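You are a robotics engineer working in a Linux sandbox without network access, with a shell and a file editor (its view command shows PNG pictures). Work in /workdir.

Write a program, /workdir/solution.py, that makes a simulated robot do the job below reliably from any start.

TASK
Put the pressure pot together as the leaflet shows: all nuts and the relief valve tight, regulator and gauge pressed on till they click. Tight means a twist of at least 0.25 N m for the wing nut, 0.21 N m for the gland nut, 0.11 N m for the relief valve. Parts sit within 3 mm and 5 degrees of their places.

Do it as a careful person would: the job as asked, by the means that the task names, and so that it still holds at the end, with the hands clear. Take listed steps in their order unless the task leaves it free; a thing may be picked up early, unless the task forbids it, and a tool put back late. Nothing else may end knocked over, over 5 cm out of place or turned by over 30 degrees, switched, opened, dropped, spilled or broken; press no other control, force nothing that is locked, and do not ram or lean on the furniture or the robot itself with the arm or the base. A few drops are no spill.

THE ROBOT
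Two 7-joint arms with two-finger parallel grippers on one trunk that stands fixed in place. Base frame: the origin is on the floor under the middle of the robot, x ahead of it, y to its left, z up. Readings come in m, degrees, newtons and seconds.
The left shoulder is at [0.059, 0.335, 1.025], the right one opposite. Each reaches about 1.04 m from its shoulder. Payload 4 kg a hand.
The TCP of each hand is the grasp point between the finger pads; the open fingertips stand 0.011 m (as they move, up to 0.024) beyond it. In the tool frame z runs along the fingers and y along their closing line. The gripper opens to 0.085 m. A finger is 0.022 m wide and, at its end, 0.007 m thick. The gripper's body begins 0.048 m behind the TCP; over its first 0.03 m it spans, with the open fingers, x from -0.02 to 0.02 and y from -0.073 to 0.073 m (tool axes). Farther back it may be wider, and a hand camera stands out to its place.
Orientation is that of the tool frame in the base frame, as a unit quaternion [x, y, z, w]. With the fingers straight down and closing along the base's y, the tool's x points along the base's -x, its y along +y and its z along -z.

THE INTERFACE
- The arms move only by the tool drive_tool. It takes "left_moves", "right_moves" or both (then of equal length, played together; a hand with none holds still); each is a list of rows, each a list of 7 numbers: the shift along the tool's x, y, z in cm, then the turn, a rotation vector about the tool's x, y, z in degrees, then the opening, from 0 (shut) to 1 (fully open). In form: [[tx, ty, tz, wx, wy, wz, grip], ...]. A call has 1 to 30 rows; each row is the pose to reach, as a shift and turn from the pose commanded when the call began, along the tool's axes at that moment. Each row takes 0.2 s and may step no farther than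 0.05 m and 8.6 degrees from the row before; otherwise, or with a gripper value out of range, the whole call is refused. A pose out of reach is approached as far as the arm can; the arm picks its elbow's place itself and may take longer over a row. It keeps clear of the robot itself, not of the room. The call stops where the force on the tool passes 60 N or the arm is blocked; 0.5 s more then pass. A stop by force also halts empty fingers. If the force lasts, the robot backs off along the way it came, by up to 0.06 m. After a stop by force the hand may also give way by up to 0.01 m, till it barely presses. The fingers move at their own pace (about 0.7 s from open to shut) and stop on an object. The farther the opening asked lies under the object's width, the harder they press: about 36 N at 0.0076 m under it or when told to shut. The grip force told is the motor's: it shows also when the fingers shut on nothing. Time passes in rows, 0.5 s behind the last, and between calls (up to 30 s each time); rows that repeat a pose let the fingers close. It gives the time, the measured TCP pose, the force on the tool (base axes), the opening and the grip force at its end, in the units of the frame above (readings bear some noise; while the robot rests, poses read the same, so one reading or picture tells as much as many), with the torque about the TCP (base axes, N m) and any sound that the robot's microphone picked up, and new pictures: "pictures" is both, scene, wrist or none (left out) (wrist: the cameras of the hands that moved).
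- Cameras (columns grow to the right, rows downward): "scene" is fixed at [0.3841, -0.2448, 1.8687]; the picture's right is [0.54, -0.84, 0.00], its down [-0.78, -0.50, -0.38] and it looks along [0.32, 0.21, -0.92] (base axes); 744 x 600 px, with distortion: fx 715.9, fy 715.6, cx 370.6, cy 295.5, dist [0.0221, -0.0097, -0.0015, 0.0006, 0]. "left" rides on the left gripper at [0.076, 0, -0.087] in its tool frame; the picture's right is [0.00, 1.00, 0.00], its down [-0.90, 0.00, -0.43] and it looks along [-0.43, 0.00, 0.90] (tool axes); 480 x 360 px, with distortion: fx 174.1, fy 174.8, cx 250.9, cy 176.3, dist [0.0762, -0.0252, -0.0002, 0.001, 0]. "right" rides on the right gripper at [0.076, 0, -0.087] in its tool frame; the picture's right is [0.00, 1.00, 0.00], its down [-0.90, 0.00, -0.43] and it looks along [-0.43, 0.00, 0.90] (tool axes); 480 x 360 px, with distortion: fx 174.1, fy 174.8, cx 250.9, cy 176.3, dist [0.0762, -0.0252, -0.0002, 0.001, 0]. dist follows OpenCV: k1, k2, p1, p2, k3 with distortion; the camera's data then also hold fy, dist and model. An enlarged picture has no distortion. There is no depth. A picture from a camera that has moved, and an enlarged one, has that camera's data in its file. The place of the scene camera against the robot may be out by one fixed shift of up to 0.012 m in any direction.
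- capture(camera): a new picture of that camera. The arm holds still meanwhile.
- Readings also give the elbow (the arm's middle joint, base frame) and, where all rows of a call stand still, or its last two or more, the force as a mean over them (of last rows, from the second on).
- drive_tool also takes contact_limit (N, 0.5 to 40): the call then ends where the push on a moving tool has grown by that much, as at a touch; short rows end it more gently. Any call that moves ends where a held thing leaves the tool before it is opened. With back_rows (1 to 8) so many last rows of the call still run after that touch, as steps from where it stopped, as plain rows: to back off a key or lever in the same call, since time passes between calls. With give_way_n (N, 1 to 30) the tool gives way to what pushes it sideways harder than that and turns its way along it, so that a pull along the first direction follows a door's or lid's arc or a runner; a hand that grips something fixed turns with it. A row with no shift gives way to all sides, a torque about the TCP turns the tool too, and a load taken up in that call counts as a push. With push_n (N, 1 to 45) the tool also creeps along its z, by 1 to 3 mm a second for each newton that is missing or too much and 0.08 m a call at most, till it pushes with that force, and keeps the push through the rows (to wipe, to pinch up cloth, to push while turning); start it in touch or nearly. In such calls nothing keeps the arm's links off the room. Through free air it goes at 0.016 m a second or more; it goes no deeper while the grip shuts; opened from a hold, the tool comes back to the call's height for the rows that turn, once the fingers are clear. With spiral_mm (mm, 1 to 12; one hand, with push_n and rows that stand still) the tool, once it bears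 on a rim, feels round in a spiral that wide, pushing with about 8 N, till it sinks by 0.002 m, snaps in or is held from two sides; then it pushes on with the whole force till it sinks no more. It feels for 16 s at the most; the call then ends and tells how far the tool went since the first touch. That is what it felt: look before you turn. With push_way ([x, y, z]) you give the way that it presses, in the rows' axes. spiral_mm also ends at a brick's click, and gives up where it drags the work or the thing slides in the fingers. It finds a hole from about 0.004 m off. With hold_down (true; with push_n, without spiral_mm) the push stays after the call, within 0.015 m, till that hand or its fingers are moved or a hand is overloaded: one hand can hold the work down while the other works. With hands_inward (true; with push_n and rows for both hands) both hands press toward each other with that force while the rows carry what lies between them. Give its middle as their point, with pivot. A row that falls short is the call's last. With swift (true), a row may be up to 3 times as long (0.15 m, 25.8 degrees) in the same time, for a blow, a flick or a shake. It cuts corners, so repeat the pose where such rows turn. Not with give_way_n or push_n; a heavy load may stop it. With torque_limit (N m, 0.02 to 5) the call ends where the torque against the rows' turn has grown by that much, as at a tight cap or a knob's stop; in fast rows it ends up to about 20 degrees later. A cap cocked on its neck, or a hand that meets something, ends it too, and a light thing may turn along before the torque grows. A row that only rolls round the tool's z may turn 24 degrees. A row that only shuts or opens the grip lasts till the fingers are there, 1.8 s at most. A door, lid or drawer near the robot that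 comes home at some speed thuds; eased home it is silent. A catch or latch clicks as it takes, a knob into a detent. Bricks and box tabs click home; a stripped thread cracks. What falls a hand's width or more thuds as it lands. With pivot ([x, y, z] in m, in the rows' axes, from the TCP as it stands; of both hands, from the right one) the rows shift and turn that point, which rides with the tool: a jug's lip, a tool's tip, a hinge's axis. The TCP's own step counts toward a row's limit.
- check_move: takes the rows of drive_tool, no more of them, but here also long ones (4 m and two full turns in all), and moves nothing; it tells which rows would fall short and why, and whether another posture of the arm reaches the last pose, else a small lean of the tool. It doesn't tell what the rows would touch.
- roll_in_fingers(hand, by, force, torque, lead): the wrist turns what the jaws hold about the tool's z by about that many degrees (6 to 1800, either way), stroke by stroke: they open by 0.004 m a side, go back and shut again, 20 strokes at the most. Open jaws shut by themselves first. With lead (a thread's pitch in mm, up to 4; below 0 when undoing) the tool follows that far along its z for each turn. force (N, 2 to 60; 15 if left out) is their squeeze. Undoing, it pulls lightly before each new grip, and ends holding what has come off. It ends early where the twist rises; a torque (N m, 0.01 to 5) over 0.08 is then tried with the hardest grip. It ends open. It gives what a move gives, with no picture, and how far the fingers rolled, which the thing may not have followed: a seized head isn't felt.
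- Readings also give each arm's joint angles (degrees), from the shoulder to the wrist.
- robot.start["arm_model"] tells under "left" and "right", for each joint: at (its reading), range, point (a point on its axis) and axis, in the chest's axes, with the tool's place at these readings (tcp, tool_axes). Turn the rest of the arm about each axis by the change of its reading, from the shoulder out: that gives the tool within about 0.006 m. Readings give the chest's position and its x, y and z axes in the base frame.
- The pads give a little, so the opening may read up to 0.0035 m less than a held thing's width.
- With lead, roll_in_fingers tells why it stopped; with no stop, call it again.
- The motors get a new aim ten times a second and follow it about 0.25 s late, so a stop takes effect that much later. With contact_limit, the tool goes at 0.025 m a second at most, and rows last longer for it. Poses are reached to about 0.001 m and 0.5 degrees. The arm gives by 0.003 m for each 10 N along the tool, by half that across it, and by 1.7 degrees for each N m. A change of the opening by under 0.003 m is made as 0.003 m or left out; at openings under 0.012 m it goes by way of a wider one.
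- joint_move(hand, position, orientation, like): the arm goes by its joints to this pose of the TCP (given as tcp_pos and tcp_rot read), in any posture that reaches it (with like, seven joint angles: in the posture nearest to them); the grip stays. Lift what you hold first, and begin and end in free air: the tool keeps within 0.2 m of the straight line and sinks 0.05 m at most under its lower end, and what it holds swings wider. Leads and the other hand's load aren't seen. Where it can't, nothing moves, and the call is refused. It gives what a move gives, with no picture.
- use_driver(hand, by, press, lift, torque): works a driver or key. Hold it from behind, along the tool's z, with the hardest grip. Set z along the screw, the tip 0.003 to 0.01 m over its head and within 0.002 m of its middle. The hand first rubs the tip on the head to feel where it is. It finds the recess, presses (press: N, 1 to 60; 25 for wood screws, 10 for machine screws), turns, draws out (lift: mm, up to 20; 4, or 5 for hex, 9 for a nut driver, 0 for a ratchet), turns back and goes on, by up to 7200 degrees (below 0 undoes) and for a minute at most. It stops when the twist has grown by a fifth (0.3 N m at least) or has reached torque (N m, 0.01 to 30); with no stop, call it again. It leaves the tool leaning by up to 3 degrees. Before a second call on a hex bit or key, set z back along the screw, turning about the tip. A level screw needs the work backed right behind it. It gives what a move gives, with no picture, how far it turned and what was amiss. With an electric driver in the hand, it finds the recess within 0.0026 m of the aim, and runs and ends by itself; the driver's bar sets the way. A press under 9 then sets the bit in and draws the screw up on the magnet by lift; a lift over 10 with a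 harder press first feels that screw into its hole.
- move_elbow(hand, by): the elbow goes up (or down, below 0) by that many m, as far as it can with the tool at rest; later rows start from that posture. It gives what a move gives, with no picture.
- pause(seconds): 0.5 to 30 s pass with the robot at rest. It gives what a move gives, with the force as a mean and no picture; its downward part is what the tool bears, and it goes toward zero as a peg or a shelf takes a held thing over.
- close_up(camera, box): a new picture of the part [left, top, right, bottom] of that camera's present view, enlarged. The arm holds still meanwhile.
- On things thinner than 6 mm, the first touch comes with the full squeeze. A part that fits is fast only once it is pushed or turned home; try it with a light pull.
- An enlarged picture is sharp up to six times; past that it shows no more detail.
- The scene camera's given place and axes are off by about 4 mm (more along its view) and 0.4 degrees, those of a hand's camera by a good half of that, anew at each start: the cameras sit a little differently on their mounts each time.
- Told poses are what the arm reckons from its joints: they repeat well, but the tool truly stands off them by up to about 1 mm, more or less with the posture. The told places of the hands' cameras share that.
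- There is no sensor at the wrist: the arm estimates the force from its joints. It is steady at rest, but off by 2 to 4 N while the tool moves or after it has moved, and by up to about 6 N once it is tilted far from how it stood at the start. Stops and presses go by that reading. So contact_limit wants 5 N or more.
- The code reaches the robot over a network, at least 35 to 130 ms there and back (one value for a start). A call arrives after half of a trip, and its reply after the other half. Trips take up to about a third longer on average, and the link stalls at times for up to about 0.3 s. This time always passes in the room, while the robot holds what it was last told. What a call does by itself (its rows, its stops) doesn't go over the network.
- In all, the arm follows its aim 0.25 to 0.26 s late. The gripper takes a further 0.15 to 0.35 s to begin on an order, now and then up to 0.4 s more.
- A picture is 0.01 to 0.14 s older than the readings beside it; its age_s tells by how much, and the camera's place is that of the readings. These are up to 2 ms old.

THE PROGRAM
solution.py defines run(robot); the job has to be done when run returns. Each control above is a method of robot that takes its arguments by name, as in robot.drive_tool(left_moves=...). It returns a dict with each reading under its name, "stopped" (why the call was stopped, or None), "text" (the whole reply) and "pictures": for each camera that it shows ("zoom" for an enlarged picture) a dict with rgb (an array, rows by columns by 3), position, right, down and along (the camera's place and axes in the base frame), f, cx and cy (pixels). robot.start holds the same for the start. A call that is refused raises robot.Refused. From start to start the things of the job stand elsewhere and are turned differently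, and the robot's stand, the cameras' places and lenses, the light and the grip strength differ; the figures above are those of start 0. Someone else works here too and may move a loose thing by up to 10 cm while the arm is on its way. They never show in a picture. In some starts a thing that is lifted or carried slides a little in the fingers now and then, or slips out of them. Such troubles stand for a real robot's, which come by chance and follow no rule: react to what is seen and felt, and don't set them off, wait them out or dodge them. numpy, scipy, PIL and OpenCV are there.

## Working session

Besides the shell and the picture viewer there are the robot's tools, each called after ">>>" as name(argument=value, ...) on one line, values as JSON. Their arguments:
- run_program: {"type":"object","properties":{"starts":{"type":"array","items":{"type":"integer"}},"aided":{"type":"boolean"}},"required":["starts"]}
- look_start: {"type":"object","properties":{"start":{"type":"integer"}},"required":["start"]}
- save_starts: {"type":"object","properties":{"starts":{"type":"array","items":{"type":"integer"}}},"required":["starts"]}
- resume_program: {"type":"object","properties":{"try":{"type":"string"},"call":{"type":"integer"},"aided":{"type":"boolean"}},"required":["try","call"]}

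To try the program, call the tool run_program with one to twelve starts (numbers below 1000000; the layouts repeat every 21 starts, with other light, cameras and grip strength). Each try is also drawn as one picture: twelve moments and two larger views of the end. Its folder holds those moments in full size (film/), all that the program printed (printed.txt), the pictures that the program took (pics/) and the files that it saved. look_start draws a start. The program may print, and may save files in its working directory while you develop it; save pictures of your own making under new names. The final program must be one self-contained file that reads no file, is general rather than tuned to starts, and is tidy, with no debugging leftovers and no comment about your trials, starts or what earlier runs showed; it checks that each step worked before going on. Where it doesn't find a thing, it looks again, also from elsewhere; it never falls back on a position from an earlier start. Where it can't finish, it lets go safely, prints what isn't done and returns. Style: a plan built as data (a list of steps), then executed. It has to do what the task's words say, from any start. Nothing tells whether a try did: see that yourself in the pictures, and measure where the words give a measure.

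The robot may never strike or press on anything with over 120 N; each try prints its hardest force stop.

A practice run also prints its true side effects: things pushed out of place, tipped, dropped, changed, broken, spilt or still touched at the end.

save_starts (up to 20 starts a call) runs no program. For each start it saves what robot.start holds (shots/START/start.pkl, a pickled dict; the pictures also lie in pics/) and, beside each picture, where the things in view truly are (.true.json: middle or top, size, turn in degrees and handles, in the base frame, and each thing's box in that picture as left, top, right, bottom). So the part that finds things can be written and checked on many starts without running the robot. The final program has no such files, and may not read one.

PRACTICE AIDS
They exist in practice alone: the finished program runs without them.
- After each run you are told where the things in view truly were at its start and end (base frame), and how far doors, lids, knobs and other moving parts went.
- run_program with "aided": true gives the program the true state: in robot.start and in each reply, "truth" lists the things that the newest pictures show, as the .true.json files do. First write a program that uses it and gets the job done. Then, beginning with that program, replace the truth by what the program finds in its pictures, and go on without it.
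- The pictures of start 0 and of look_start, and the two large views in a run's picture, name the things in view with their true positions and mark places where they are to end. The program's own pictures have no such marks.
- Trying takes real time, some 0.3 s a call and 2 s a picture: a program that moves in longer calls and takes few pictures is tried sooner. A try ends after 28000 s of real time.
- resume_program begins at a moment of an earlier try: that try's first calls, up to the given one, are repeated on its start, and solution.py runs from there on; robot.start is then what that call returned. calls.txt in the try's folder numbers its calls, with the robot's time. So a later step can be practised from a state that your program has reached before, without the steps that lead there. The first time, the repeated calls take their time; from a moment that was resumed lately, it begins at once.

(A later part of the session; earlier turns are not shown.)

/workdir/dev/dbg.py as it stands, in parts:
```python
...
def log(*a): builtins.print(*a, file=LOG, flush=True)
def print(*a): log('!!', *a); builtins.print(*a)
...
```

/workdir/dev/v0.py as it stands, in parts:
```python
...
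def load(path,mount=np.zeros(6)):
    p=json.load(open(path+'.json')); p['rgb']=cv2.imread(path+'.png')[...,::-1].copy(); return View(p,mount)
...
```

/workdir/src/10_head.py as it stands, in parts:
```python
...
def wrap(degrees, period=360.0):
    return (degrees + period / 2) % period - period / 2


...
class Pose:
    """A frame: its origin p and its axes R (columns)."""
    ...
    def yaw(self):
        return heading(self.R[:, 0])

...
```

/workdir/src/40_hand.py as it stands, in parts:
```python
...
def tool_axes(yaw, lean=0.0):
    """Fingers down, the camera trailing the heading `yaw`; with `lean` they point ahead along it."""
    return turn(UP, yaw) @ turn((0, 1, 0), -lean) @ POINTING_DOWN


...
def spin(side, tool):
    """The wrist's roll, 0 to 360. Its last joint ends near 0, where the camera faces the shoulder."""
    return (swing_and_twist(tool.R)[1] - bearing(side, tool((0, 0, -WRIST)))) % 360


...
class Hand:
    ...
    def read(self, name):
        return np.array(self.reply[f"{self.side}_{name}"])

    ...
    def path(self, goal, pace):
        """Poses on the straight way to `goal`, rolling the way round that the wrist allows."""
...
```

```bash
cd /workdir; cat dev/resc.py; cat dev/b1.py; cat dev/full.py | head -60; python3 - <<'E'
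import pickle
s=pickle.load(open('shots/0/start.pkl','rb'))
for side in ('left','right'):
    m=s['arm_model'][side]
    print(side, m if not isinstance(m,dict) else {k:(v) for k,v in m.items()})
E
```

```text
# own fault injection: drop parts from a tilted hand, and see whether they are picked up properly again
def run(robot):
    robot=Spy(robot); job=Job(robot); JOB.append(job); b=job.bench
    rng=np.random.default_rng(int(abs(robot.start['left_tcp_pos'][0])*1e6))
    try: job.prepare(); save_state(job,0,next=0)
    except Exception: log('FAILED',traceback.format_exc()); return
    for i in ORDER:
        step,part=PLAN[i],b.parts[i]; work=Work(step,part); t=time.time(); n=robot.n; robot.limit=n+260
        try:
            hand=job.persist(lambda: job.pick(work)); load=hand.load
            here=hand.aim(load.pose.p); way=np.sign(SHOULDERS[hand.side][1])
            free=[s for s in b.free_spots(hand.side) if s[0]>0.62]
            spot=(free[rng.integers(len(free))] if free and step.kind not in ('washer','wing nut') else np.array([here[0]+rng.uniform(0.03,0.09),here[1]+rng.uniform(-0.05,0.05),BENCH]))
            z={'washer':0.04,'wing nut':0.07}.get(step.kind,0.15)*rng.uniform(0.8,1.2)
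            R=hand.aim.R; lean=rng.uniform(25,45)*(step.kind!='washer')
            axis=hand.aim.R[:,0] if step.kind=='wing nut' else np.cross(unit((spot-SHOULDERS[hand.side])*[1,1,0]),UP)
            goal=Pose(spot+UP*(z+0.03),turn(axis,lean)@R); job.travel(hand,goal)
            o=hand.opening; hand.set_fingers(load.gap+0.014); log('DROP',step.kind,ps(hand.pose@load.pose)); hand.go(hand.aim.shifted(UP*0.04)); hand.set_fingers(o)
            work=Work(step,part); n=robot.n
            def again():
                hand.check_hold(); h=job.pick(work); job.travel(h,h.aim.at_height(0.88)); job.check_load(h); return h
            h=job.persist(again)
            log('RESULT',i,step.kind,'ok','%d calls %.0fs'%(robot.n-n,time.time()-t),true_line(step.kind,h.pose@h.load.pose))
            job.put_back(h)
        except Exception as e:
            robot.limit=1e9
            log('RESULT',i,step.kind,'FAIL',e,'%d calls %.0fs'%(robot.n-n,time.time()-t),'' if isinstance(e,(Trouble,TimeoutError)) else traceback.format_exc())
            try: job.clear_hands(); robot.capture(camera='scene'); log('  where',[(t['centre'],t['tilt']) for t in robot.fresh.get(TN[step.kind],[])])
            except Exception: log(traceback.format_exc()); return
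            for p in job.missing: p.missing=False; p.pose=p.pose or p.home
        save_state(job,i+1,next=i+1)
    robot.limit=1e9; job.clear_hands()
ORDER=[6,12,3,10,7]
"""dev build: src + dbg + x1 + extras; optional state from RUN:KEY"""
import sys,glob,base64,py_compile
parts=[open(f).read() for f in sorted(glob.glob('/workdir/src/*.py'))+['/workdir/dev/dbg.py','/workdir/dev/x1.py']]
for a in sys.argv[1:]:
    if ':' in a:
        run,key=a.split(':'); f=glob.glob('/workdir/runs/%03d_*%s/state_%s.pkl'%(int(run.split('_')[0]),'start'+run.split('_')[1] if '_' in run else '',key))[0]
        parts.append('STATE=%r\n'%open(f,'rb').read())
    else: parts.append(open(a).read())
open('/workdir/solution.py','w').write('\n'.join(parts)); py_compile.compile('/workdir/solution.py',doraise=True)

def run(robot):
    robot=Spy(robot); job=Job(robot); JOB.append(job); first=0
    try:
        if 'STATE' in globals(): first=load_state(job)['next']
        else: job.prepare(); save_state(job,0,next=0)
        for i,step in list(enumerate(PLAN))[first:globals().get('LAST',99)]:
            if i in globals().get('SKIP',()): continue
            job.do(step); save_state(job,i+1,next=i+1)
        log('ALL DONE')
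    except Exception:
        log('FAILED',traceback.format_exc()); builtins.print('FAILED')
    job.clear_hands()
left {'at': [-12.2, 24.23, -38.95, 82.7, 15.27, 78.39, 152.63], 'range': [[-175.0, 175.0], [-126.0, 126.0], [-175.0, 175.0], [2.0, 145.0], [-175.0, 175.0], [-117.0, 117.0], [-175.0, 175.0]], 'point': [[0.06, 0.33, -0.1284], [0.0589, 0.3353, 0.0], [0.1419, 0.3597, 0.1919], [0.2237, 0.3724, 0.3854], [0.4026, 0.273, 0.3452], [0.4947, 0.2252, 0.3239], [0.4948, 0.225, 0.1565]], 'axis': [[0.0, 0.0, -1.0], [-0.2114, 0.9774, 0.0], [0.4011, 0.0867, 0.9119], [0.396, 0.8813, -0.258], [0.8703, -0.4498, -0.2007], [0.4592, 0.8884, 0.0001], [0.0006, -0.0003, -1.0]], 'slides': [False, False, False, False, False, False, False], 'tcp': [0.4948, 0.2249, 0.0144], 'tool_axes': [[-1.0, -0.0006, -0.0006], [-0.0006, 1.0, -0.0003], [0.0006, -0.0003, -1.0]]}
right {'at': [-11.83, 16.87, -48.18, 80.37, 12.47, 88.2, 144.53], 'range': [[-175.0, 175.0], [-126.0, 126.0], [-175.0, 175.0], [2.0, 145.0], [-175.0, 175.0], [-117.0, 117.0], [-175.0, 175.0]], 'point': [[0.06, -0.33, -0.1284], [0.0589, -0.3353, 0.0], [0.1173, -0.354, 0.2013], [0.1735, -0.3614, 0.404], [0.3396, -0.2354, 0.399], [0.4257, -0.1738, 0.3958], [0.4257, -0.1736, 0.2283]], 'axis': [[0.0, 0.0, 1.0], [0.2051, 0.9787, 0.0], [-0.284, 0.0595, -0.957], [-0.5613, 0.7988, 0.2162], [-0.8139, -0.5802, 0.0306], [-0.5805, 0.8143, 0.0003], [-0.0005, -0.0007, 1.0]], 'slides': [False, False, False, False, False, False, False], 'tcp': [0.4257, -0.1734, 0.0863], 'tool_axes': [[-1.0, -0.0002, -0.0005], [-0.0002, 1.0, 0.0008], [0.0005, 0.0007, -1.0]]}
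```

```bash
cd /workdir; grep -n "^  #[0-9]* t[0-9]* r \|^>\|^!!\|RESULT\|DROP" runs/043_start162/log.txt | sed -n 20,140p | cut -c1-190
```

```text
46:  #47 t104 r n16  (429.5 -499.4 1021.6) yaw179.9 ln0.4 F -0 0 -0 Mz -0.10 gap85.0/0 q-26,15,94,24 
55:> pick wing nut
58:  #63 t133 r n14  (596.9 -195.3 888.8) yaw-85.2 ln0.4 F -0 -1 0 Mz -0.03 gap27.7/0 q1,43,76,68 
61:  #66 t137 r n5  (594.1 -195.1 799.9) yaw-85.2 ln0.3 F 0 -0 1 Mz -0.04 gap27.3/0 q2,50,81,65 
66:  #69 t140 r n1 con=7 (593.7 -195.5 776.0) yaw-85.2 ln0.3 F -1 1 -1 Mz -0.04 gap27.3/0 q2,52,82,65 
67:  #70 t141 r n1  (593.5 -195.6 776.1) yaw-85.4 ln0.4 F -1 0 -1 Mz -0.11 gap16.8/36 q3,52,83,64 
70:  #73 t143 r n2  (593.9 -195.1 791.5) yaw-85.4 ln0.4 F 0 0 -1 Mz -0.38 gap16.8/36 q2,50,82,64 
71:  #74 t145 r n5  (593.8 -195.3 888.1) yaw-85.3 ln0.3 F -0 -1 -2 Mz -0.28 gap16.8/36 q1,43,77,67 
72:  #75 t147 r n8  (616.5 -209.5 887.6) yaw-85.2 ln27.6 F -0 -1 1 Mz -0.11 gap16.8/36 q10,71,19,83 right hand out of reach, approached as far as the arm can: row 6 (row 6: joint 6 at its en
73:  #77 t149 r n5  (616.5 -209.5 886.1) yaw-85.2 ln27.6 F 0 -1 1 Mz 0.02 gap16.8/36 q10,71,20,83 right hand out of reach, approached as far as the arm can: row 1 (row 1: joint 6 at its end 
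74:  #79 t151 r n1  (615.9 -210.3 886.3) yaw-85.3 ln27.9 F 0 -2 1 Mz -0.14 gap30.8/0 q10,71,19,82 heard: thud
75:DROP wing nut (602.9 -211.0 861.4) yaw 4.9 tilt 28.0
76:  #80 t152 r n2  (614.3 -209.4 895.1) yaw-85.2 ln27.6 F 0 -1 1 Mz -0.03 gap30.8/0 q10,70,20,82 right hand out of reach, approached as far as the arm can: row 1 (row 1: joint 6 at its end 
77:  #82 t155 r n1  (614.5 -209.5 895.5) yaw-85.2 ln27.5 F -0 -1 1 Mz -0.03 gap0.0/29 q10,70,20,82 
78:!! trouble: the wing nut slipped out of the fingers
79:> recover
80:> search
81:  #83 t159 r n21  (470.2 -210.9 1008.1) yaw-179.9 ln25.5 F -1 -2 -0 Mz 0.00 gap85.0/0 q38,4,116,-32 
83:> examine wing nut 
84:  #86 t166 r n7  (587.0 -213.0 883.1) yaw-167.1 ln0.2 F -0 -0 0 Mz -0.04 gap85.0/0 q18,40,81,6 
85:  #89 t171 r n14  (587.3 -211.4 882.6) yaw103.1 ln0.2 F -1 -1 0 Mz -0.11 gap85.0/0 q31,42,81,-71 
86:  #92 t177 r n21  (587.6 -212.5 883.1) yaw-100.4 ln0.3 F -0 -0 -0 Mz -0.11 gap85.0/0 q8,40,80,62 
87:  #93 t178 r n5  (588.1 -211.8 883.7) yaw-76.8 ln0.1 F 0 -0 -0 Mz -0.06 gap85.0/0 q5,41,80,83 
90:> pick wing nut
91:> pick_fallen wing nut
92:  #96 t195 r n15  (582.4 -212.0 883.3) yaw-175.4 ln1.1 F -1 -1 0 Mz -0.14 gap47.2/0 q20,38,83,-1 
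93:  #97 t196 r n2  (582.2 -212.7 805.5) yaw-175.2 ln1.0 F -0 -1 -0 Mz -0.11 gap47.2/0 q19,45,87,0 
94:  #98 t197 r n1  (583.0 -212.9 790.7) yaw-175.2 ln1.2 F -1 -0 -0 Mz -0.17 gap47.2/0 q18,46,88,0 
95:  #99 t198 r n1 con=7 (582.9 -212.2 769.9) yaw-175.3 ln1.1 F -0 -0 1 Mz -0.03 gap47.2/0 q18,48,88,1 
96:  #100 t200 r n1  (582.9 -212.3 771.1) yaw-175.2 ln1.1 F 0 -0 0 Mz -0.19 gap37.8/36 q18,48,88,1 
97:  #101 t201 r n2  (583.3 -212.9 785.8) yaw-175.2 ln1.1 F 0 -1 -1 Mz -0.36 gap37.8/36 q18,47,88,0 
98:> put_back right
99:  #102 t206 r n2  (583.0 -212.5 833.1) yaw-175.3 ln1.1 F -0 -0 -1 Mz -0.23 gap37.8/35 q19,42,86,-0 
100:  #103 t210 r n13  (575.1 -464.5 834.9) yaw136.7 ln35.1 F -1 -2 -1 Mz -0.45 gap37.8/36 q-18,69,38,-16 
101:  #105 t212 r n1  (573.6 -463.4 807.3) yaw136.2 ln35.7 F -1 -1 -0 Mz -0.17 gap37.8/36 q-18,71,39,-16 
102:  #106 t213 r n1  (574.4 -463.4 799.2) yaw136.2 ln35.7 F -1 -1 -0 Mz -0.28 gap37.8/36 q-18,72,39,-16 
103:  #107 t214 r n1  (574.3 -463.6 788.9) yaw136.2 ln35.5 F -1 -2 -1 Mz -0.39 gap37.8/36 q-18,72,39,-16 
104:  #108 t216 r n1 con=7 (574.2 -463.7 764.6) yaw136.2 ln35.5 F -1 -1 1 Mz -0.11 gap37.8/36 q-18,74,39,-15 STOP-force row 1 
105:  #109 t217 r n1  (574.2 -463.7 764.6) yaw136.2 ln35.5 F -1 -1 0 Mz -0.13 gap49.9/0 q-18,74,39,-15 
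106:  #110 t218 r n1  (586.2 -475.8 788.4) yaw136.2 ln35.5 F -1 -3 -1 Mz -0.38 gap49.9/0 q-19,76,31,-17 
107:!! trouble: the wing nut doesn't stand yet
108:> recover
109:> search
110:  #111 t218 r n1  (586.1 -475.9 833.0) yaw136.1 ln35.4 F -1 -2 -2 Mz -0.31 gap49.9/0 q-19,73,30,-18 
111:  #112 t223 r n15  (468.3 -466.1 1007.5) yaw-179.9 ln25.7 F -1 -1 -1 Mz -0.04 gap84.6/0 q-21,4,116,40 
113:> examine wing nut 
114:  #115 t228 r n8  (570.5 -456.6 833.1) yaw166.6 ln0.2 F 0 -2 0 Mz -0.03 gap84.6/0 q-7,42,87,9 
115:  #118 t233 r n14  (570.1 -456.6 832.8) yaw76.7 ln0.3 F -1 -1 0 Mz -0.12 gap84.6/0 q6,45,88,-65 
116:  #121 t239 r n21  (569.6 -457.4 833.7) yaw-126.8 ln0.2 F -1 -1 -0 Mz -0.11 gap84.6/0 q-17,42,87,64 
117:  #122 t241 r n5  (570.0 -456.7 833.3) yaw-103.3 ln0.2 F 1 -1 0 Mz -0.20 gap84.6/0 q-21,42,87,83 
120:> pick wing nut
121:> pick_fallen wing nut
122:  #125 t258 r n12  (563.4 -447.0 833.0) yaw-42.3 ln10.8 F 0 -0 -1 Mz -0.08 gap46.8/0 q-21,40,96,120 
123:  #126 t259 r n1  (563.8 -446.0 799.8) yaw-42.4 ln10.8 F 0 -0 1 Mz -0.12 gap46.8/0 q-18,43,97,118 
124:  #127 t260 r n1  (565.1 -449.1 784.8) yaw-42.3 ln10.9 F -0 -1 0 Mz 0.15 gap46.8/0 q-18,45,97,118 
125:  #128 t261 r n1 con=7 (566.0 -452.9 765.1) yaw-42.4 ln10.9 F -0 -0 0 Mz 0.06 gap46.8/0 q-18,47,97,117 
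126:  #129 t263 r n1  (566.0 -452.8 765.8) yaw-42.4 ln10.9 F -0 -1 1 Mz -0.05 gap37.8/36 q-18,47,97,117 
127:  #130 t264 r n2  (566.1 -452.9 780.8) yaw-42.4 ln10.8 F -1 -1 -1 Mz -0.20 gap37.8/36 q-19,45,97,118 
128:> put_back right
129:  #131 t265 r n2  (565.7 -453.6 832.8) yaw-42.4 ln10.8 F 1 -0 -0 Mz -0.26 gap37.8/36 q-21,40,95,121 
130:  #132 t270 r n21  (559.6 -455.8 833.1) yaw-159.8 ln44.7 F -2 -2 0 Mz 0.11 gap37.8/35 q-6,36,135,30 
131:  #133 t272 r n8  (557.4 -456.7 832.9) yaw164.8 ln55.8 F -2 -2 -1 Mz 0.25 gap37.8/36 q-18,46,142,4 
132:  #134 t273 r n1  (557.0 -456.5 809.4) yaw164.8 ln56.2 F -3 -1 -0 Mz 0.19 gap37.8/36 q-18,52,142,4 
133:  #135 t274 r n1  (557.1 -456.7 802.0) yaw164.8 ln56.2 F -2 -1 0 Mz 0.17 gap37.8/36 q-18,53,142,4 
134:  #136 t275 r n1  (556.9 -456.5 791.7) yaw164.8 ln56.2 F -3 -1 -0 Mz 0.23 gap37.8/36 q-17,55,141,3 
135:  #137 t277 r n1 con=7 (557.1 -457.2 765.1) yaw164.7 ln56.6 F -1 -1 2 Mz 0.28 gap37.8/36 q-17,61,140,3 STOP-force row 1 
136:  #138 t278 r n1  (557.0 -457.2 765.1) yaw164.6 ln56.1 F -2 -1 0 Mz 0.23 gap49.5/0 q-17,61,140,3 
137:  #139 t279 r n1  (533.4 -450.2 781.3) yaw164.6 ln56.0 F -3 -2 1 Mz 0.17 gap49.5/0 q-22,60,145,8 
138:!! trouble: the wing nut doesn't stand yet
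139:> recover
140:> search
141:  #140 t283 r n2  (535.1 -450.7 832.6) yaw164.6 ln56.0 F -2 -1 -2 Mz 0.17 gap49.5/0 q-59,97,145,86 
142:  #142 t286 r n8  (466.3 -458.2 1008.7) yaw-179.8 ln25.7 F -0 -2 -0 Mz -0.16 gap85.0/0 q-78,60,115,133 
144:> examine wing nut 
145:  #145 t294 r n8  (565.0 -458.4 833.1) yaw166.2 ln0.5 F -0 -0 0 Mz -0.08 gap85.0/0 q-50,73,86,131 
146:  #148 t298 r n14  (565.0 -459.3 833.3) yaw76.1 ln0.0 F 1 -0 -0 Mz 0.01 gap85.0/0 q-49,65,86,45 
147:  #151 t304 r n21  (564.3 -459.8 832.4) yaw-145.1 ln0.2 F -0 -1 -0 Mz -0.13 gap85.0/0 q-47,90,86,175 right hand out of reach, approached as far as the arm can: row 20 (row 20: joint 7 at
148:  #153 t307 r n8  (564.3 -459.9 832.6) yaw-145.2 ln0.3 F 0 -0 0 Mz -0.13 gap85.0/0 q-47,90,86,175 right hand out of reach, approached as far as the arm can: row 2 (row 2: joint 7 at its 
151:> pick wing nut
152:  #156 t327 r n19  (565.8 -459.7 833.1) yaw86.4 ln0.2 F -1 -1 0 Mz 0.00 gap26.9/0 q-50,78,86,49 
155:  #159 t330 r n2  (566.4 -459.4 792.6) yaw86.0 ln0.1 F -0 -0 -1 Mz 0.00 gap26.9/0 q-50,82,88,48 
160:  #162 t333 r n1 con=7 (565.7 -458.9 768.3) yaw86.0 ln0.3 F -0 0 1 Mz 0.09 gap26.9/0 q-50,84,89,47 
161:  #163 t334 r n1  (566.0 -459.0 768.0) yaw85.5 ln0.2 F -0 -1 0 Mz 0.00 gap16.8/36 q-50,84,88,47 
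164:  #166 t336 r n2  (565.9 -458.6 783.5) yaw85.5 ln0.2 F -1 -0 -1 Mz -0.29 gap16.8/36 q-50,82,88,47 
165:  #167 t338 r n2  (565.1 -458.8 833.4) yaw85.5 ln0.2 F -0 -1 -1 Mz -0.28 gap16.8/36 q-50,78,86,48 
166:  #168 t338 r n2  (566.3 -458.9 879.8) yaw85.5 ln0.2 F 0 -2 -2 Mz -0.34 gap16.8/36 q-49,74,83,50 
169:RESULT 6 wing nut ok 88 calls 292s TRUE-0.1-0.8-0.1 t0
170:> put_back right
171:  #171 t343 r n12  (569.6 -459.1 833.2) yaw159.4 ln0.3 F -0 -1 0 Mz -0.05 gap16.8/36 q-49,82,86,121 
172:  #172 t344 r n1  (569.6 -459.2 813.0) yaw159.9 ln0.2 F -0 -1 -1 Mz 0.02 gap16.8/36 q-49,84,86,121 
173:  #173 t345 r n1  (570.0 -459.3 804.8) yaw159.7 ln0.1 F 0 -0 0 Mz -0.03 gap16.8/35 q-49,84,87,121 
174:  #174 t345 r n1  (569.6 -460.1 795.3) yaw159.7 ln0.2 F -0 -1 -1 Mz -0.05 gap16.8/36 q-49,85,87,121 
175:  #175 t348 r n1 con=7 (569.4 -459.6 768.1) yaw159.7 ln0.2 F -0 -0 1 Mz -0.10 gap16.8/36 q-49,88,88,121 STOP-force row 1 
176:  #176 t349 r n1  (569.4 -459.6 768.0) yaw159.7 ln0.2 F -0 -0 0 Mz -0.09 gap28.9/0 q-49,88,88,121 
177:  #177 t350 r n1  (569.2 -458.9 798.2) yaw159.7 ln0.1 F -1 -1 -1 Mz -0.30 gap28.9/0 q-49,84,87,121 
179:> pick gauge
180:  #178 t352 r n1  (570.1 -458.9 833.3) yaw159.7 ln0.1 F -1 -1 -1 Mz -0.26 gap28.9/0 q-49,82,86,122 
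181:  #179 t354 r n8  (430.2 -500.9 1019.9) yaw179.9 ln0.4 F 1 -0 -0 Mz -0.20 gap28.9/0 q-69,58,92,148 
200:DROP gauge (742.2 442.6 865.4) yaw -7.8 tilt 30.0
203:!! trouble: the gauge slipped out of the fingers
204:> recover
205:> search
209:> examine gauge 
217:> pick gauge
218:> pick_fallen gauge
226:> put_back left
259:RESULT 12 gauge ok 53 calls 158s TRUE+0.7-0.6-0.1 t0
260:> put_back left
269:> pick washer
272:  #262 t488 r n11  (548.0 -265.9 833.3) yaw-165.1 ln0.6 F -0 -1 -0 Mz -0.10 gap32.0/0 q-30,72,92,135 
275:  #265 t490 r n1  (544.8 -263.6 799.8) yaw-164.9 ln0.3 F 1 -0 -1 Mz 0.01 gap32.0/0 q-30,74,95,132 
280:  #268 t493 r n1 con=7 (544.2 -264.6 778.5) yaw-165.1 ln0.3 F 1 -0 -1 Mz -0.08 gap32.0/0 q-30,76,96,132 
281:  #269 t494 r n1  (544.3 -264.5 778.5) yaw-165.1 ln0.1 F 0 -0 -1 Mz -0.05 gap21.5/17 q-30,76,96,132 
284:  #272 t496 r n2  (544.6 -264.3 793.6) yaw-165.1 ln0.1 F -0 -1 -1 Mz -0.18 gap21.5/17 q-30,74,95,132 
285:  #273 t498 r n5  (544.6 -264.1 883.2) yaw-165.1 ln0.2 F 0 -1 -2 Mz -0.24 gap21.5/18 q-30,67,90,136 
286:  #274 t500 r n5  (629.6 -306.6 882.8) yaw-164.9 ln0.3 F -1 0 0 Mz -0.07 gap21.5/17 q-28,71,72,151 
287:  #275 t501 r n2  (630.3 -306.4 804.8) yaw-165.1 ln0.3 F -1 -1 0 Mz -0.02 gap21.5/17 q-28,76,76,149 
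288:  #276 t502 r n1  (630.2 -306.3 804.8) yaw-165.1 ln0.3 F -1 -1 -0 Mz -0.03 gap35.9/0 q-28,76,76,149 
289:DROP washer (630.3 -306.5 782.4) yaw 0.0 tilt 0.4
290:  #277 t503 r n2  (629.9 -306.2 845.1) yaw-165.1 ln0.4 F 1 0 -0 Mz -0.16 gap35.9/0 q-28,73,74,150 
291:  #278 t504 r n1  (629.9 -306.1 845.0) yaw-165.1 ln0.3 F 1 0 -0 Mz -0.17 gap17.9/0 q-28,73,74,150 
```

```bash
cd /workdir; grep -c "out of reach" runs/035_*/log.txt runs/038_*/log.txt; grep -h "out of reach" runs/035_*/log.txt | cut -c1-250 | head -20; cat > /tmp/q7.py <<'E'
import re,glob,numpy as np,sys
sys.path.insert(0,'dev')
exec(open('src/10_head.py').read()); exec(open('src/20_shapes.py').read()); exec(open('src/30_vision.py').read()); exec(open('src/40_hand.py').read())
for f in sorted(glob.glob('runs/035_*/log.txt')+glob.glob('runs/038_*/log.txt')+glob.glob('runs/043_*/log.txt')):
    offs=[]
    for l in open(f):
        m=re.match(r'\s+#(\d+) t\d+ ([lr]) n\d+.*?\(([-\d.]+) ([-\d.]+) ([-\d.]+)\) yaw([-\d.]+) ln([-\d.]+).* q(-?\d+),(-?\d+),(-?\d+),(-?\d+)',l)
        if not m or float(m[7])>2: continue
        side='left' if m[2]=='l' else 'right'
        p=np.array([float(m[i]) for i in (3,4,5)])/1000
        sp=spin(side,Pose(p,tool_axes(float(m[6]))))
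        offs.append((wrap(180+int(m[11])*(1 if side=='right' else -1)-sp),int(m[1])))
    o=np.array(offs)
    print(f[5:17],len(o),np.percentile(o[:,0],[0,1,50,99,100]).round(), 'n>45:',(abs(o[:,0])>45).sum(), o[abs(o[:,0])>45][:3,1])
E
OMP_NUM_THREADS=1 python3 /tmp/q7.py
```

```text
runs/035_start134/log.txt:0
runs/035_start135/log.txt:0
runs/035_start136/log.txt:0
runs/035_start137/log.txt:0
runs/035_start138/log.txt:0
runs/035_start139/log.txt:0
runs/035_start140/log.txt:0
runs/035_start141/log.txt:0
runs/035_start142/log.txt:0
runs/035_start143/log.txt:0
runs/035_start144/log.txt:0
runs/035_start145/log.txt:0
runs/038_start146/log.txt:63
runs/038_start147/log.txt:2
runs/038_start148/log.txt:0
runs/038_start149/log.txt:1
runs/038_start150/log.txt:0
runs/038_start151/log.txt:0
runs/038_start152/log.txt:0
runs/038_start153/log.txt:3
runs/038_start154/log.txt:96
runs/038_start155/log.txt:0
runs/038_start156/log.txt:1
runs/038_start157/log.txt:0Traceback (most recent call last):
  File "/tmp/q7.py", line 14, in <module>
    print(f[5:17],len(o),np.percentile(o[:,0],[0,1,50,99,100]).round(), 'n>45:',(abs(o[:,0])>45).sum(), o[abs(o[:,0])>45][:3,1])
                                       ~^^^^^
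IndexError: too many indices for array: array is 1-dimensional, but 2 were indexed
```

```bash
cd /workdir; sed -i 's/    o=np.array(offs)/    if not offs: continue\n    o=np.array(offs)/' /tmp/q7.py; OMP_NUM_THREADS=1 python3 /tmp/q7.py; grep -h "out of reach" runs/038_start14[79]/log.txt runs/038_start15[36]/log.txt| cut -c1-250 | head -20; grep -m3 "^  #" runs/035_start134/log.txt; grep -n "out of reach" dev/*.py | head; grep -rh "out of reach" runs/043_start162/printed.txt runs/043_start162/calls.txt | head -2; cat dev/dbg.py
```

```text
043_start158 316 [-33. -20.   0.  21.  22.] n>45: 0 []
043_start159 198 [-33. -33. -10.  13.  27.] n>45: 0 []
043_start160 216 [-21. -17.   2. 125. 126.] n>45: 20 [614. 617. 620.]
043_start161 207 [-22. -19. 124. 160. 161.] n>45: 120 [142. 145. 148.]
043_start162 180 [-17. -16.   9. 139. 144.] n>45: 71 [145. 148. 151.]
043_start163 216 [-56. -51. 124. 167. 168.] n>45: 128 [148. 151. 154.]
043_start164 192 [-16. -14.  12. 155. 157.] n>45: 87 [148. 151. 154.]
043_start165 174 [-19. -17.   8.  31.  35.] n>45: 0 []
043_start166 196 [-52. -50. -18.   7.  16.] n>45: 10 [325. 407. 410.]
043_start167 165 [-25. -25.   2.  19.  21.] n>45: 0 []
  #512 t852 l n15  (908.7 504.5 949.8) yaw-168.6 ln30.6 F -0 1 0 Mz -0.13 gap85.1/0 q1,0 left hand out of reach, approached as far as the arm can: row 15 (row 15: joint 4 at its end (1 is at the shoulder); short by 0.008 m and 0.0 degrees)
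  #524 t877 l n5  (913.0 508.8 925.7) yaw-78.7 ln30.3 F -0 1 -0 Mz -0.12 gap85.1/0 q2,-89 left hand out of reach, approached as far as the arm can: row 4 (row 4: joint 4 at its end (1 is at the shoulder); short by 0.009 m and 0.0 degrees)
  #824 t1518 l n5  (883.6 319.9 899.8) yaw-91.3 ln20.3 F -0 -1 -1 Mz 0.15 gap85.3/0 q2,-90 left hand out of reach, approached as far as the arm can: row 3 (row 3: joint 4 at its end (1 is at the shoulder); short by 0.01 m and 0.0 degrees)
  #638 t1227 l n13  (944.7 92.6 950.1) yaw164.5 ln40.0 F -2 2 0 Mz -0.22 gap84.8/0 q1,1 left hand out of reach, approached as far as the arm can: row 13 (row 13: joint 4 at its end (1 is at the shoulder); short by 0.008 m and 0.0 degrees)
  #650 t1253 l n5  (950.1 88.4 925.6) yaw-105.2 ln40.3 F -2 2 -1 Mz -0.24 gap84.8/0 q2,-90 left hand out of reach, approached as far as the arm can: row 4 (row 4: joint 4 at its end (1 is at the shoulder); short by 0.009 m and 0.0 degrees)
  #1217 t3185 l n2  (704.5 111.4 999.0) yaw162.6 ln0.7 F -1 1 2 Mz -0.09 gap52.4/0 q1,-2 left hand out of reach, approached as far as the arm can: row 2 (row 2: joint 4 at its end (1 is at the shoulder); short by 0.013 m and 0.0 degrees)
  #685 t1103 r n11  (719.2 -28.0 1025.3) yaw-66.0 ln38.4 F 1 -1 1 Mz 0.21 gap12.0/32 q1,93 right hand out of reach, approached as far as the arm can: row 10 (row 10: joint 4 at its end (1 is at the shoulder); short by 0.01 m and 0.0 degrees)
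  #1 t5 l n21  (369.8 393.0 1038.8) yaw156.7 ln0.1 F 1 -0 -0 Mz -0.04 gap85.2/0 q106,35 
  #2 t6 l n4  (359.8 430.3 1030.1) yaw-180.0 ln0.3 F 1 -1 -0 Mz 0.06 gap85.2/0 q107,20 
  #3 t8 l n8  (518.9 239.5 1058.3) yaw-179.9 ln25.3 F -1 1 0 Mz 0.00 gap85.2/0 q104,-22 
dev/base.py:43:        if r['stopped'] or 'out of reach' in r['text'] or 'push_n' in k or 'give_way_n' in k: s.sync(h)
dev/base.py:51:            if len(rows) <= 30 or r['stopped'] or 'out of reach' in r['text']: return r

# ---- development logging
import pickle, time, builtins, traceback
np.set_printoptions(suppress=True, precision=4, linewidth=220)
LOG = open('log.txt', 'w')
def log(*a): builtins.print(*a, file=LOG, flush=True)
def print(*a): log('!!', *a); builtins.print(*a)
def ps(p): return '(%.1f %.1f %.1f) yaw %.1f tilt %.1f' % (*(p.p*1000), p.yaw, p.tilt)
SPY = [None]
class Spy:
    def __init__(s, robot):
        s.r = robot; s.start = robot.start; s.Refused = robot.Refused; s.n = 0; s.limit = 1e9; s.truth = {}; s.note(robot.start); SPY[0] = s; s.fresh = {}
        if 'left' not in (robot.start.get('pictures') or {}) or 'right' not in robot.start['pictures']:
            s.start = dict(s.pause(seconds=0.5)); s.start['pictures'] = {c: s.capture(camera=c)['pictures'][c] for c in ('left', 'right', 'scene')}
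    def note(s, r):
        seen = {}
        for t in r.get('truth', []) or []: seen.setdefault(t['name'], []).append(t)
        if r.get('pictures'): s.fresh = seen
        s.truth.update(seen)
    def __getattr__(s, name):
        def f(**k):
            if s.n > s.limit and name == 'close_up': raise TimeoutError('too many calls')
            r = getattr(s.r, name)(**k); s.n += 1; s.note(r); s.last = list(r['pictures'].values())[0] if r.get('pictures') else None
            h = k.get('hand') or ('left' if 'left_moves' in k else 'right' if 'right_moves' in k else None)
            if h:
                R = Rotation.from_quat(r[h+'_tcp_rot']).as_matrix(); sw, yw = swing_and_twist(R)
                opts = ' '.join('%s=%.3g' % (a[:3], b) for a, b in k.items() if not a.endswith('_moves') and a != 'hand' and b and not isinstance(b, list))
                extra = ' | '.join(l for l in r['text'].split('\n') if not l.startswith(('t:', 'left_', 'right_', 'chest', 'right joints allow', 'left joints allow')))
                extra = re.sub(r'stopped in row (\d+) \(\w+ hand\): the (force|torque) (on the tool changed|grew).*?(\||$)', r'STOP-\2 row \1 ', extra)
                log('  #%d t%.0f %s %s %s' % (s.n, r['t'], h[0], name if name != 'drive_tool' else 'n%d' % len(k[h+'_moves']), opts), '(%.1f %.1f %.1f)' % tuple(np.array(r[h+'_tcp_pos'])*1000), 'yaw%.1f ln%.1f' % (yw, np.degrees(np.linalg.norm(sw))),
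                    'F %.0f %.0f %.0f' % tuple(r[h+'_contact_force']), 'Mz %.2f' % r[h+'_moment'][2], 'gap%.1f/%.0f' % (r[h+'_finger_gap']*1000, r[h+'_grasp_force']), 'q%.0f,%.0f,%.0f,%.0f' % tuple(np.array(r[h+'_joint angles'])[[0,1,3,6]]), extra)
            return r
        return f
TN={'pot':'pressure pot','closed pot':'pressure pot','liner':'pot liner','gasket':'lid gasket','lid':'pot lid','tube':'pick-up tube','washer':'clamp washer','wing nut':'wing nut','gland nut':'gland nut','valve':'relief valve','regulator':'air regulator','gauge':'air gauge'}
def tpose(name, t):
    p=np.array(t['centre']); p[2]=t['foot_top_z'][0]; yaw=t['yaw']+90
    if name=='regulator': p-=toward(yaw+90)*0.0065
    return Pose.upright(p,yaw)
def versus(name, pose):
    ts = SPY[0].fresh.get(TN.get(name), [])
    if not ts: return ''
    t = min(ts, key=lambda t: flat(np.array(t['centre']) - pose.p)); q = tpose(name, t)
    return 'TRUE%+.1f%+.1f%+.1f y%+.0f t%.0f' % (*((q.p - pose.p) * 1000), wrap(q.yaw - pose.yaw, SHAPES[name].period) * (SHAPES[name].marks is not None), t['tilt'])
_fit = fit; NFIT = [0]; QUIET = [0]
def fit(views, shape, pose, *a, **k):
    r = _fit(views, shape, pose, *a, **k)
    if QUIET[0]: return r
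    name = [n for n, s in (*SHAPES.items(), *FALLEN.items()) if s is shape]; name = name[0] if name else '?'
    import sys; who = sys._getframe(1).f_code.co_name
    if who == 'check_pot' and name == '?': return r
    if who == 'pot_follows':
        L = sys._getframe(1).f_locals
        if 'seen' not in L or (abs(wrap(L['before'].yaw - L['seen'].pose.yaw)) < 1.5 and r.quality > 0.5): return r
        log('  follows q%.2f/%.2f turn %.1f' % (L['seen'].quality, r.quality, wrap(L['before'].yaw - L['seen'].pose.yaw)), 'd%+.1f%+.1f' % tuple((L['seen'].pose.p - L['before'].p)[:2] * 1000), versus(name, L['seen'].pose))
        return r
    if who == '<genexpr>': TRIES.append((views, shape, pose, r)); return r
    NFIT[0] += 1; show(views, shape, pose, r, who, name); return r
TRIES = []
def flush(who):
    if TRIES:
        views, shape, pose, r = max(TRIES, key=lambda t: t[3].quality); pose = TRIES[0][2]
        log('  tries', ' '.join('%.2f' % t[3].quality for t in TRIES)); NFIT[0] += 1; TRIES.clear()
        show(views, shape, pose, r, who, [n for n, s in SHAPES.items() if s is shape][0])
def show(views, shape, pose, r, who, name):
    log('  fit%d %s %s' % (NFIT[0], who, name), ps(r.pose), 'q%.2f' % r.quality, 'd%+.1f%+.1f%+.1f' % tuple((r.pose.p - pose.p) * 1000), versus(name, r.pose))
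    for i, view in enumerate(views[-1:]):
        im = np.ascontiguousarray(view.rgb[..., ::-1]); e = seen_edges(view, shape, r.pose)
        for u in view.project(r.pose(e[:, :3])): cv2.circle(im, tuple(int(round(c * 16)) for c in np.clip(u, -999, 9999)), 8, (255, 0, 255), -1, cv2.LINE_AA, 4)
        cv2.putText(im, '%d %s %s q%.2f' % (NFIT[0], who, name, r.quality), (4, 16), 0, 0.5, (0, 255, 255), 1)
        cv2.imwrite('fit%03d_%d.jpg' % (NFIT[0], i), im, [cv2.IMWRITE_JPEG_QUALITY, 88])
_scan = scan
def scan(*a, **k):
    r = _scan(*a, **k)
    if not QUIET[0]: log('  scan %.2f' % r[0][0])
    return r
_cand = Crew.candidates
def candidates(*a):
    QUIET[0] = 1
    try: return _cand(*a)
    finally: QUIET[0] = 0
Crew.candidates = candidates
def true_line(kind, pose):
    ts = SPY[0].truth.get(TN[kind], []); m = pose(SHAPES[kind].middle)
    if not ts: return ''
    t = min(ts, key=lambda t: flat(np.array(t['centre']) - m))
    return 'TRUE%+.1f%+.1f%+.1f t%.0f' % (*((np.array(t['centre']) - m) * 1000), t['tilt'])
_assign = Crew.assign
def assign(self, found):
    parts = self.missing; first = not any(p.home for p in parts)
    if not first: log('  cands', *['%s %.2f%s (%.0f %.0f %.0f) t%.0f;' % (f.kind, f.score, 'x' * int(self.explained(f)), *(f.middle * 1000), f.pose.tilt) for f in sorted(found, key=lambda f: -f.score)[:4]])
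    _assign(self, found); SPY[0].fresh = SPY[0].truth
    for kind in {p.kind: 0 for p in parts} if first else ():
        mine = [p.pose for p in parts if p.kind == kind and not p.missing]
        c = sorted([f for f in found if f.kind == kind], key=lambda f: -f.score)
        log('  assign', kind, *['%.2f %s' % (max([f.score for f in c if flat(f.pose.p - p.p) < 0.012] or [0]), versus(kind, p) or ps(p)) for p in mine], '| next', ['%.2f (%.0f %.0f)' % (f.score, *(f.pose.p[:2]*1000)) for f in c if all(flat(f.pose.p - p.p) > 0.012 for p in mine)][:1])
Crew.assign = assign
_make_out = make_out
def make_out(views, part):
    QUIET[0] = 1
    try: r = _make_out(views, part)
    finally: QUIET[0] = 0
    NFIT[0] += 1; log('  made out', part.kind, 'q%.2f' % r.quality, ps(r.pose), true_line(part.kind, r.pose)); show(views[:1], FALLEN[part.kind], r.pose, r, 'make_out', part.kind)
    return r
def traced(cls, name):
    f = getattr(cls, name)
    def g(self, *a, **k):
        if name not in ('check_load','check_pot','sight_seated'): log('>', name, *[getattr(getattr(x, 'step', x), 'kind', None) or getattr(x, 'side', '') for x in a])
        try: return f(self, *a, **k)
        finally: flush(name)
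    setattr(cls, name, g)
for n in 'check_load check_pot sight_seated run_round carry search calibrate draw_pot pick line_up inspect recover screw_on press_on put_back tighten grip_again push_on_top examine pick_fallen'.split():
    if hasattr(Job, n): traced(Job, n)
JOB = []
_look = Hand.look; LOOKS = open('looks.pkl', 'wb')
def look(self, points, others, past_load=True):
    v = _look(self, points, others, past_load); spy = SPY[0]
    import sys; f = sys._getframe(1); who = []
    while f and len(who) < 6: who.append(f.f_code.co_name); f = f.f_back
    pickle.dump(dict(n=spy.n, side=self.side, tool=(self.pose.p, self.pose.R), told=(v.told.p, v.told.R), mount=self.mount, gap=self.gap, who=who, truth=spy.fresh, pot=JOB and JOB[0].pot.pose and (JOB[0].pot.pose.p, JOB[0].pot.pose.R), aim=(self.aim.p, self.aim.R),
                     load=self.load and (self.load.part.kind, self.load.pose.p, self.load.pose.R), pic={k: x for k, x in spy.last.items() if k != 'rgb'},
                     jpg=cv2.imencode('.jpg', v.rgb[..., ::-1], [cv2.IMWRITE_JPEG_QUALITY, 97])[1].tobytes()), LOOKS); LOOKS.flush()
    return v
Hand.look = look
```

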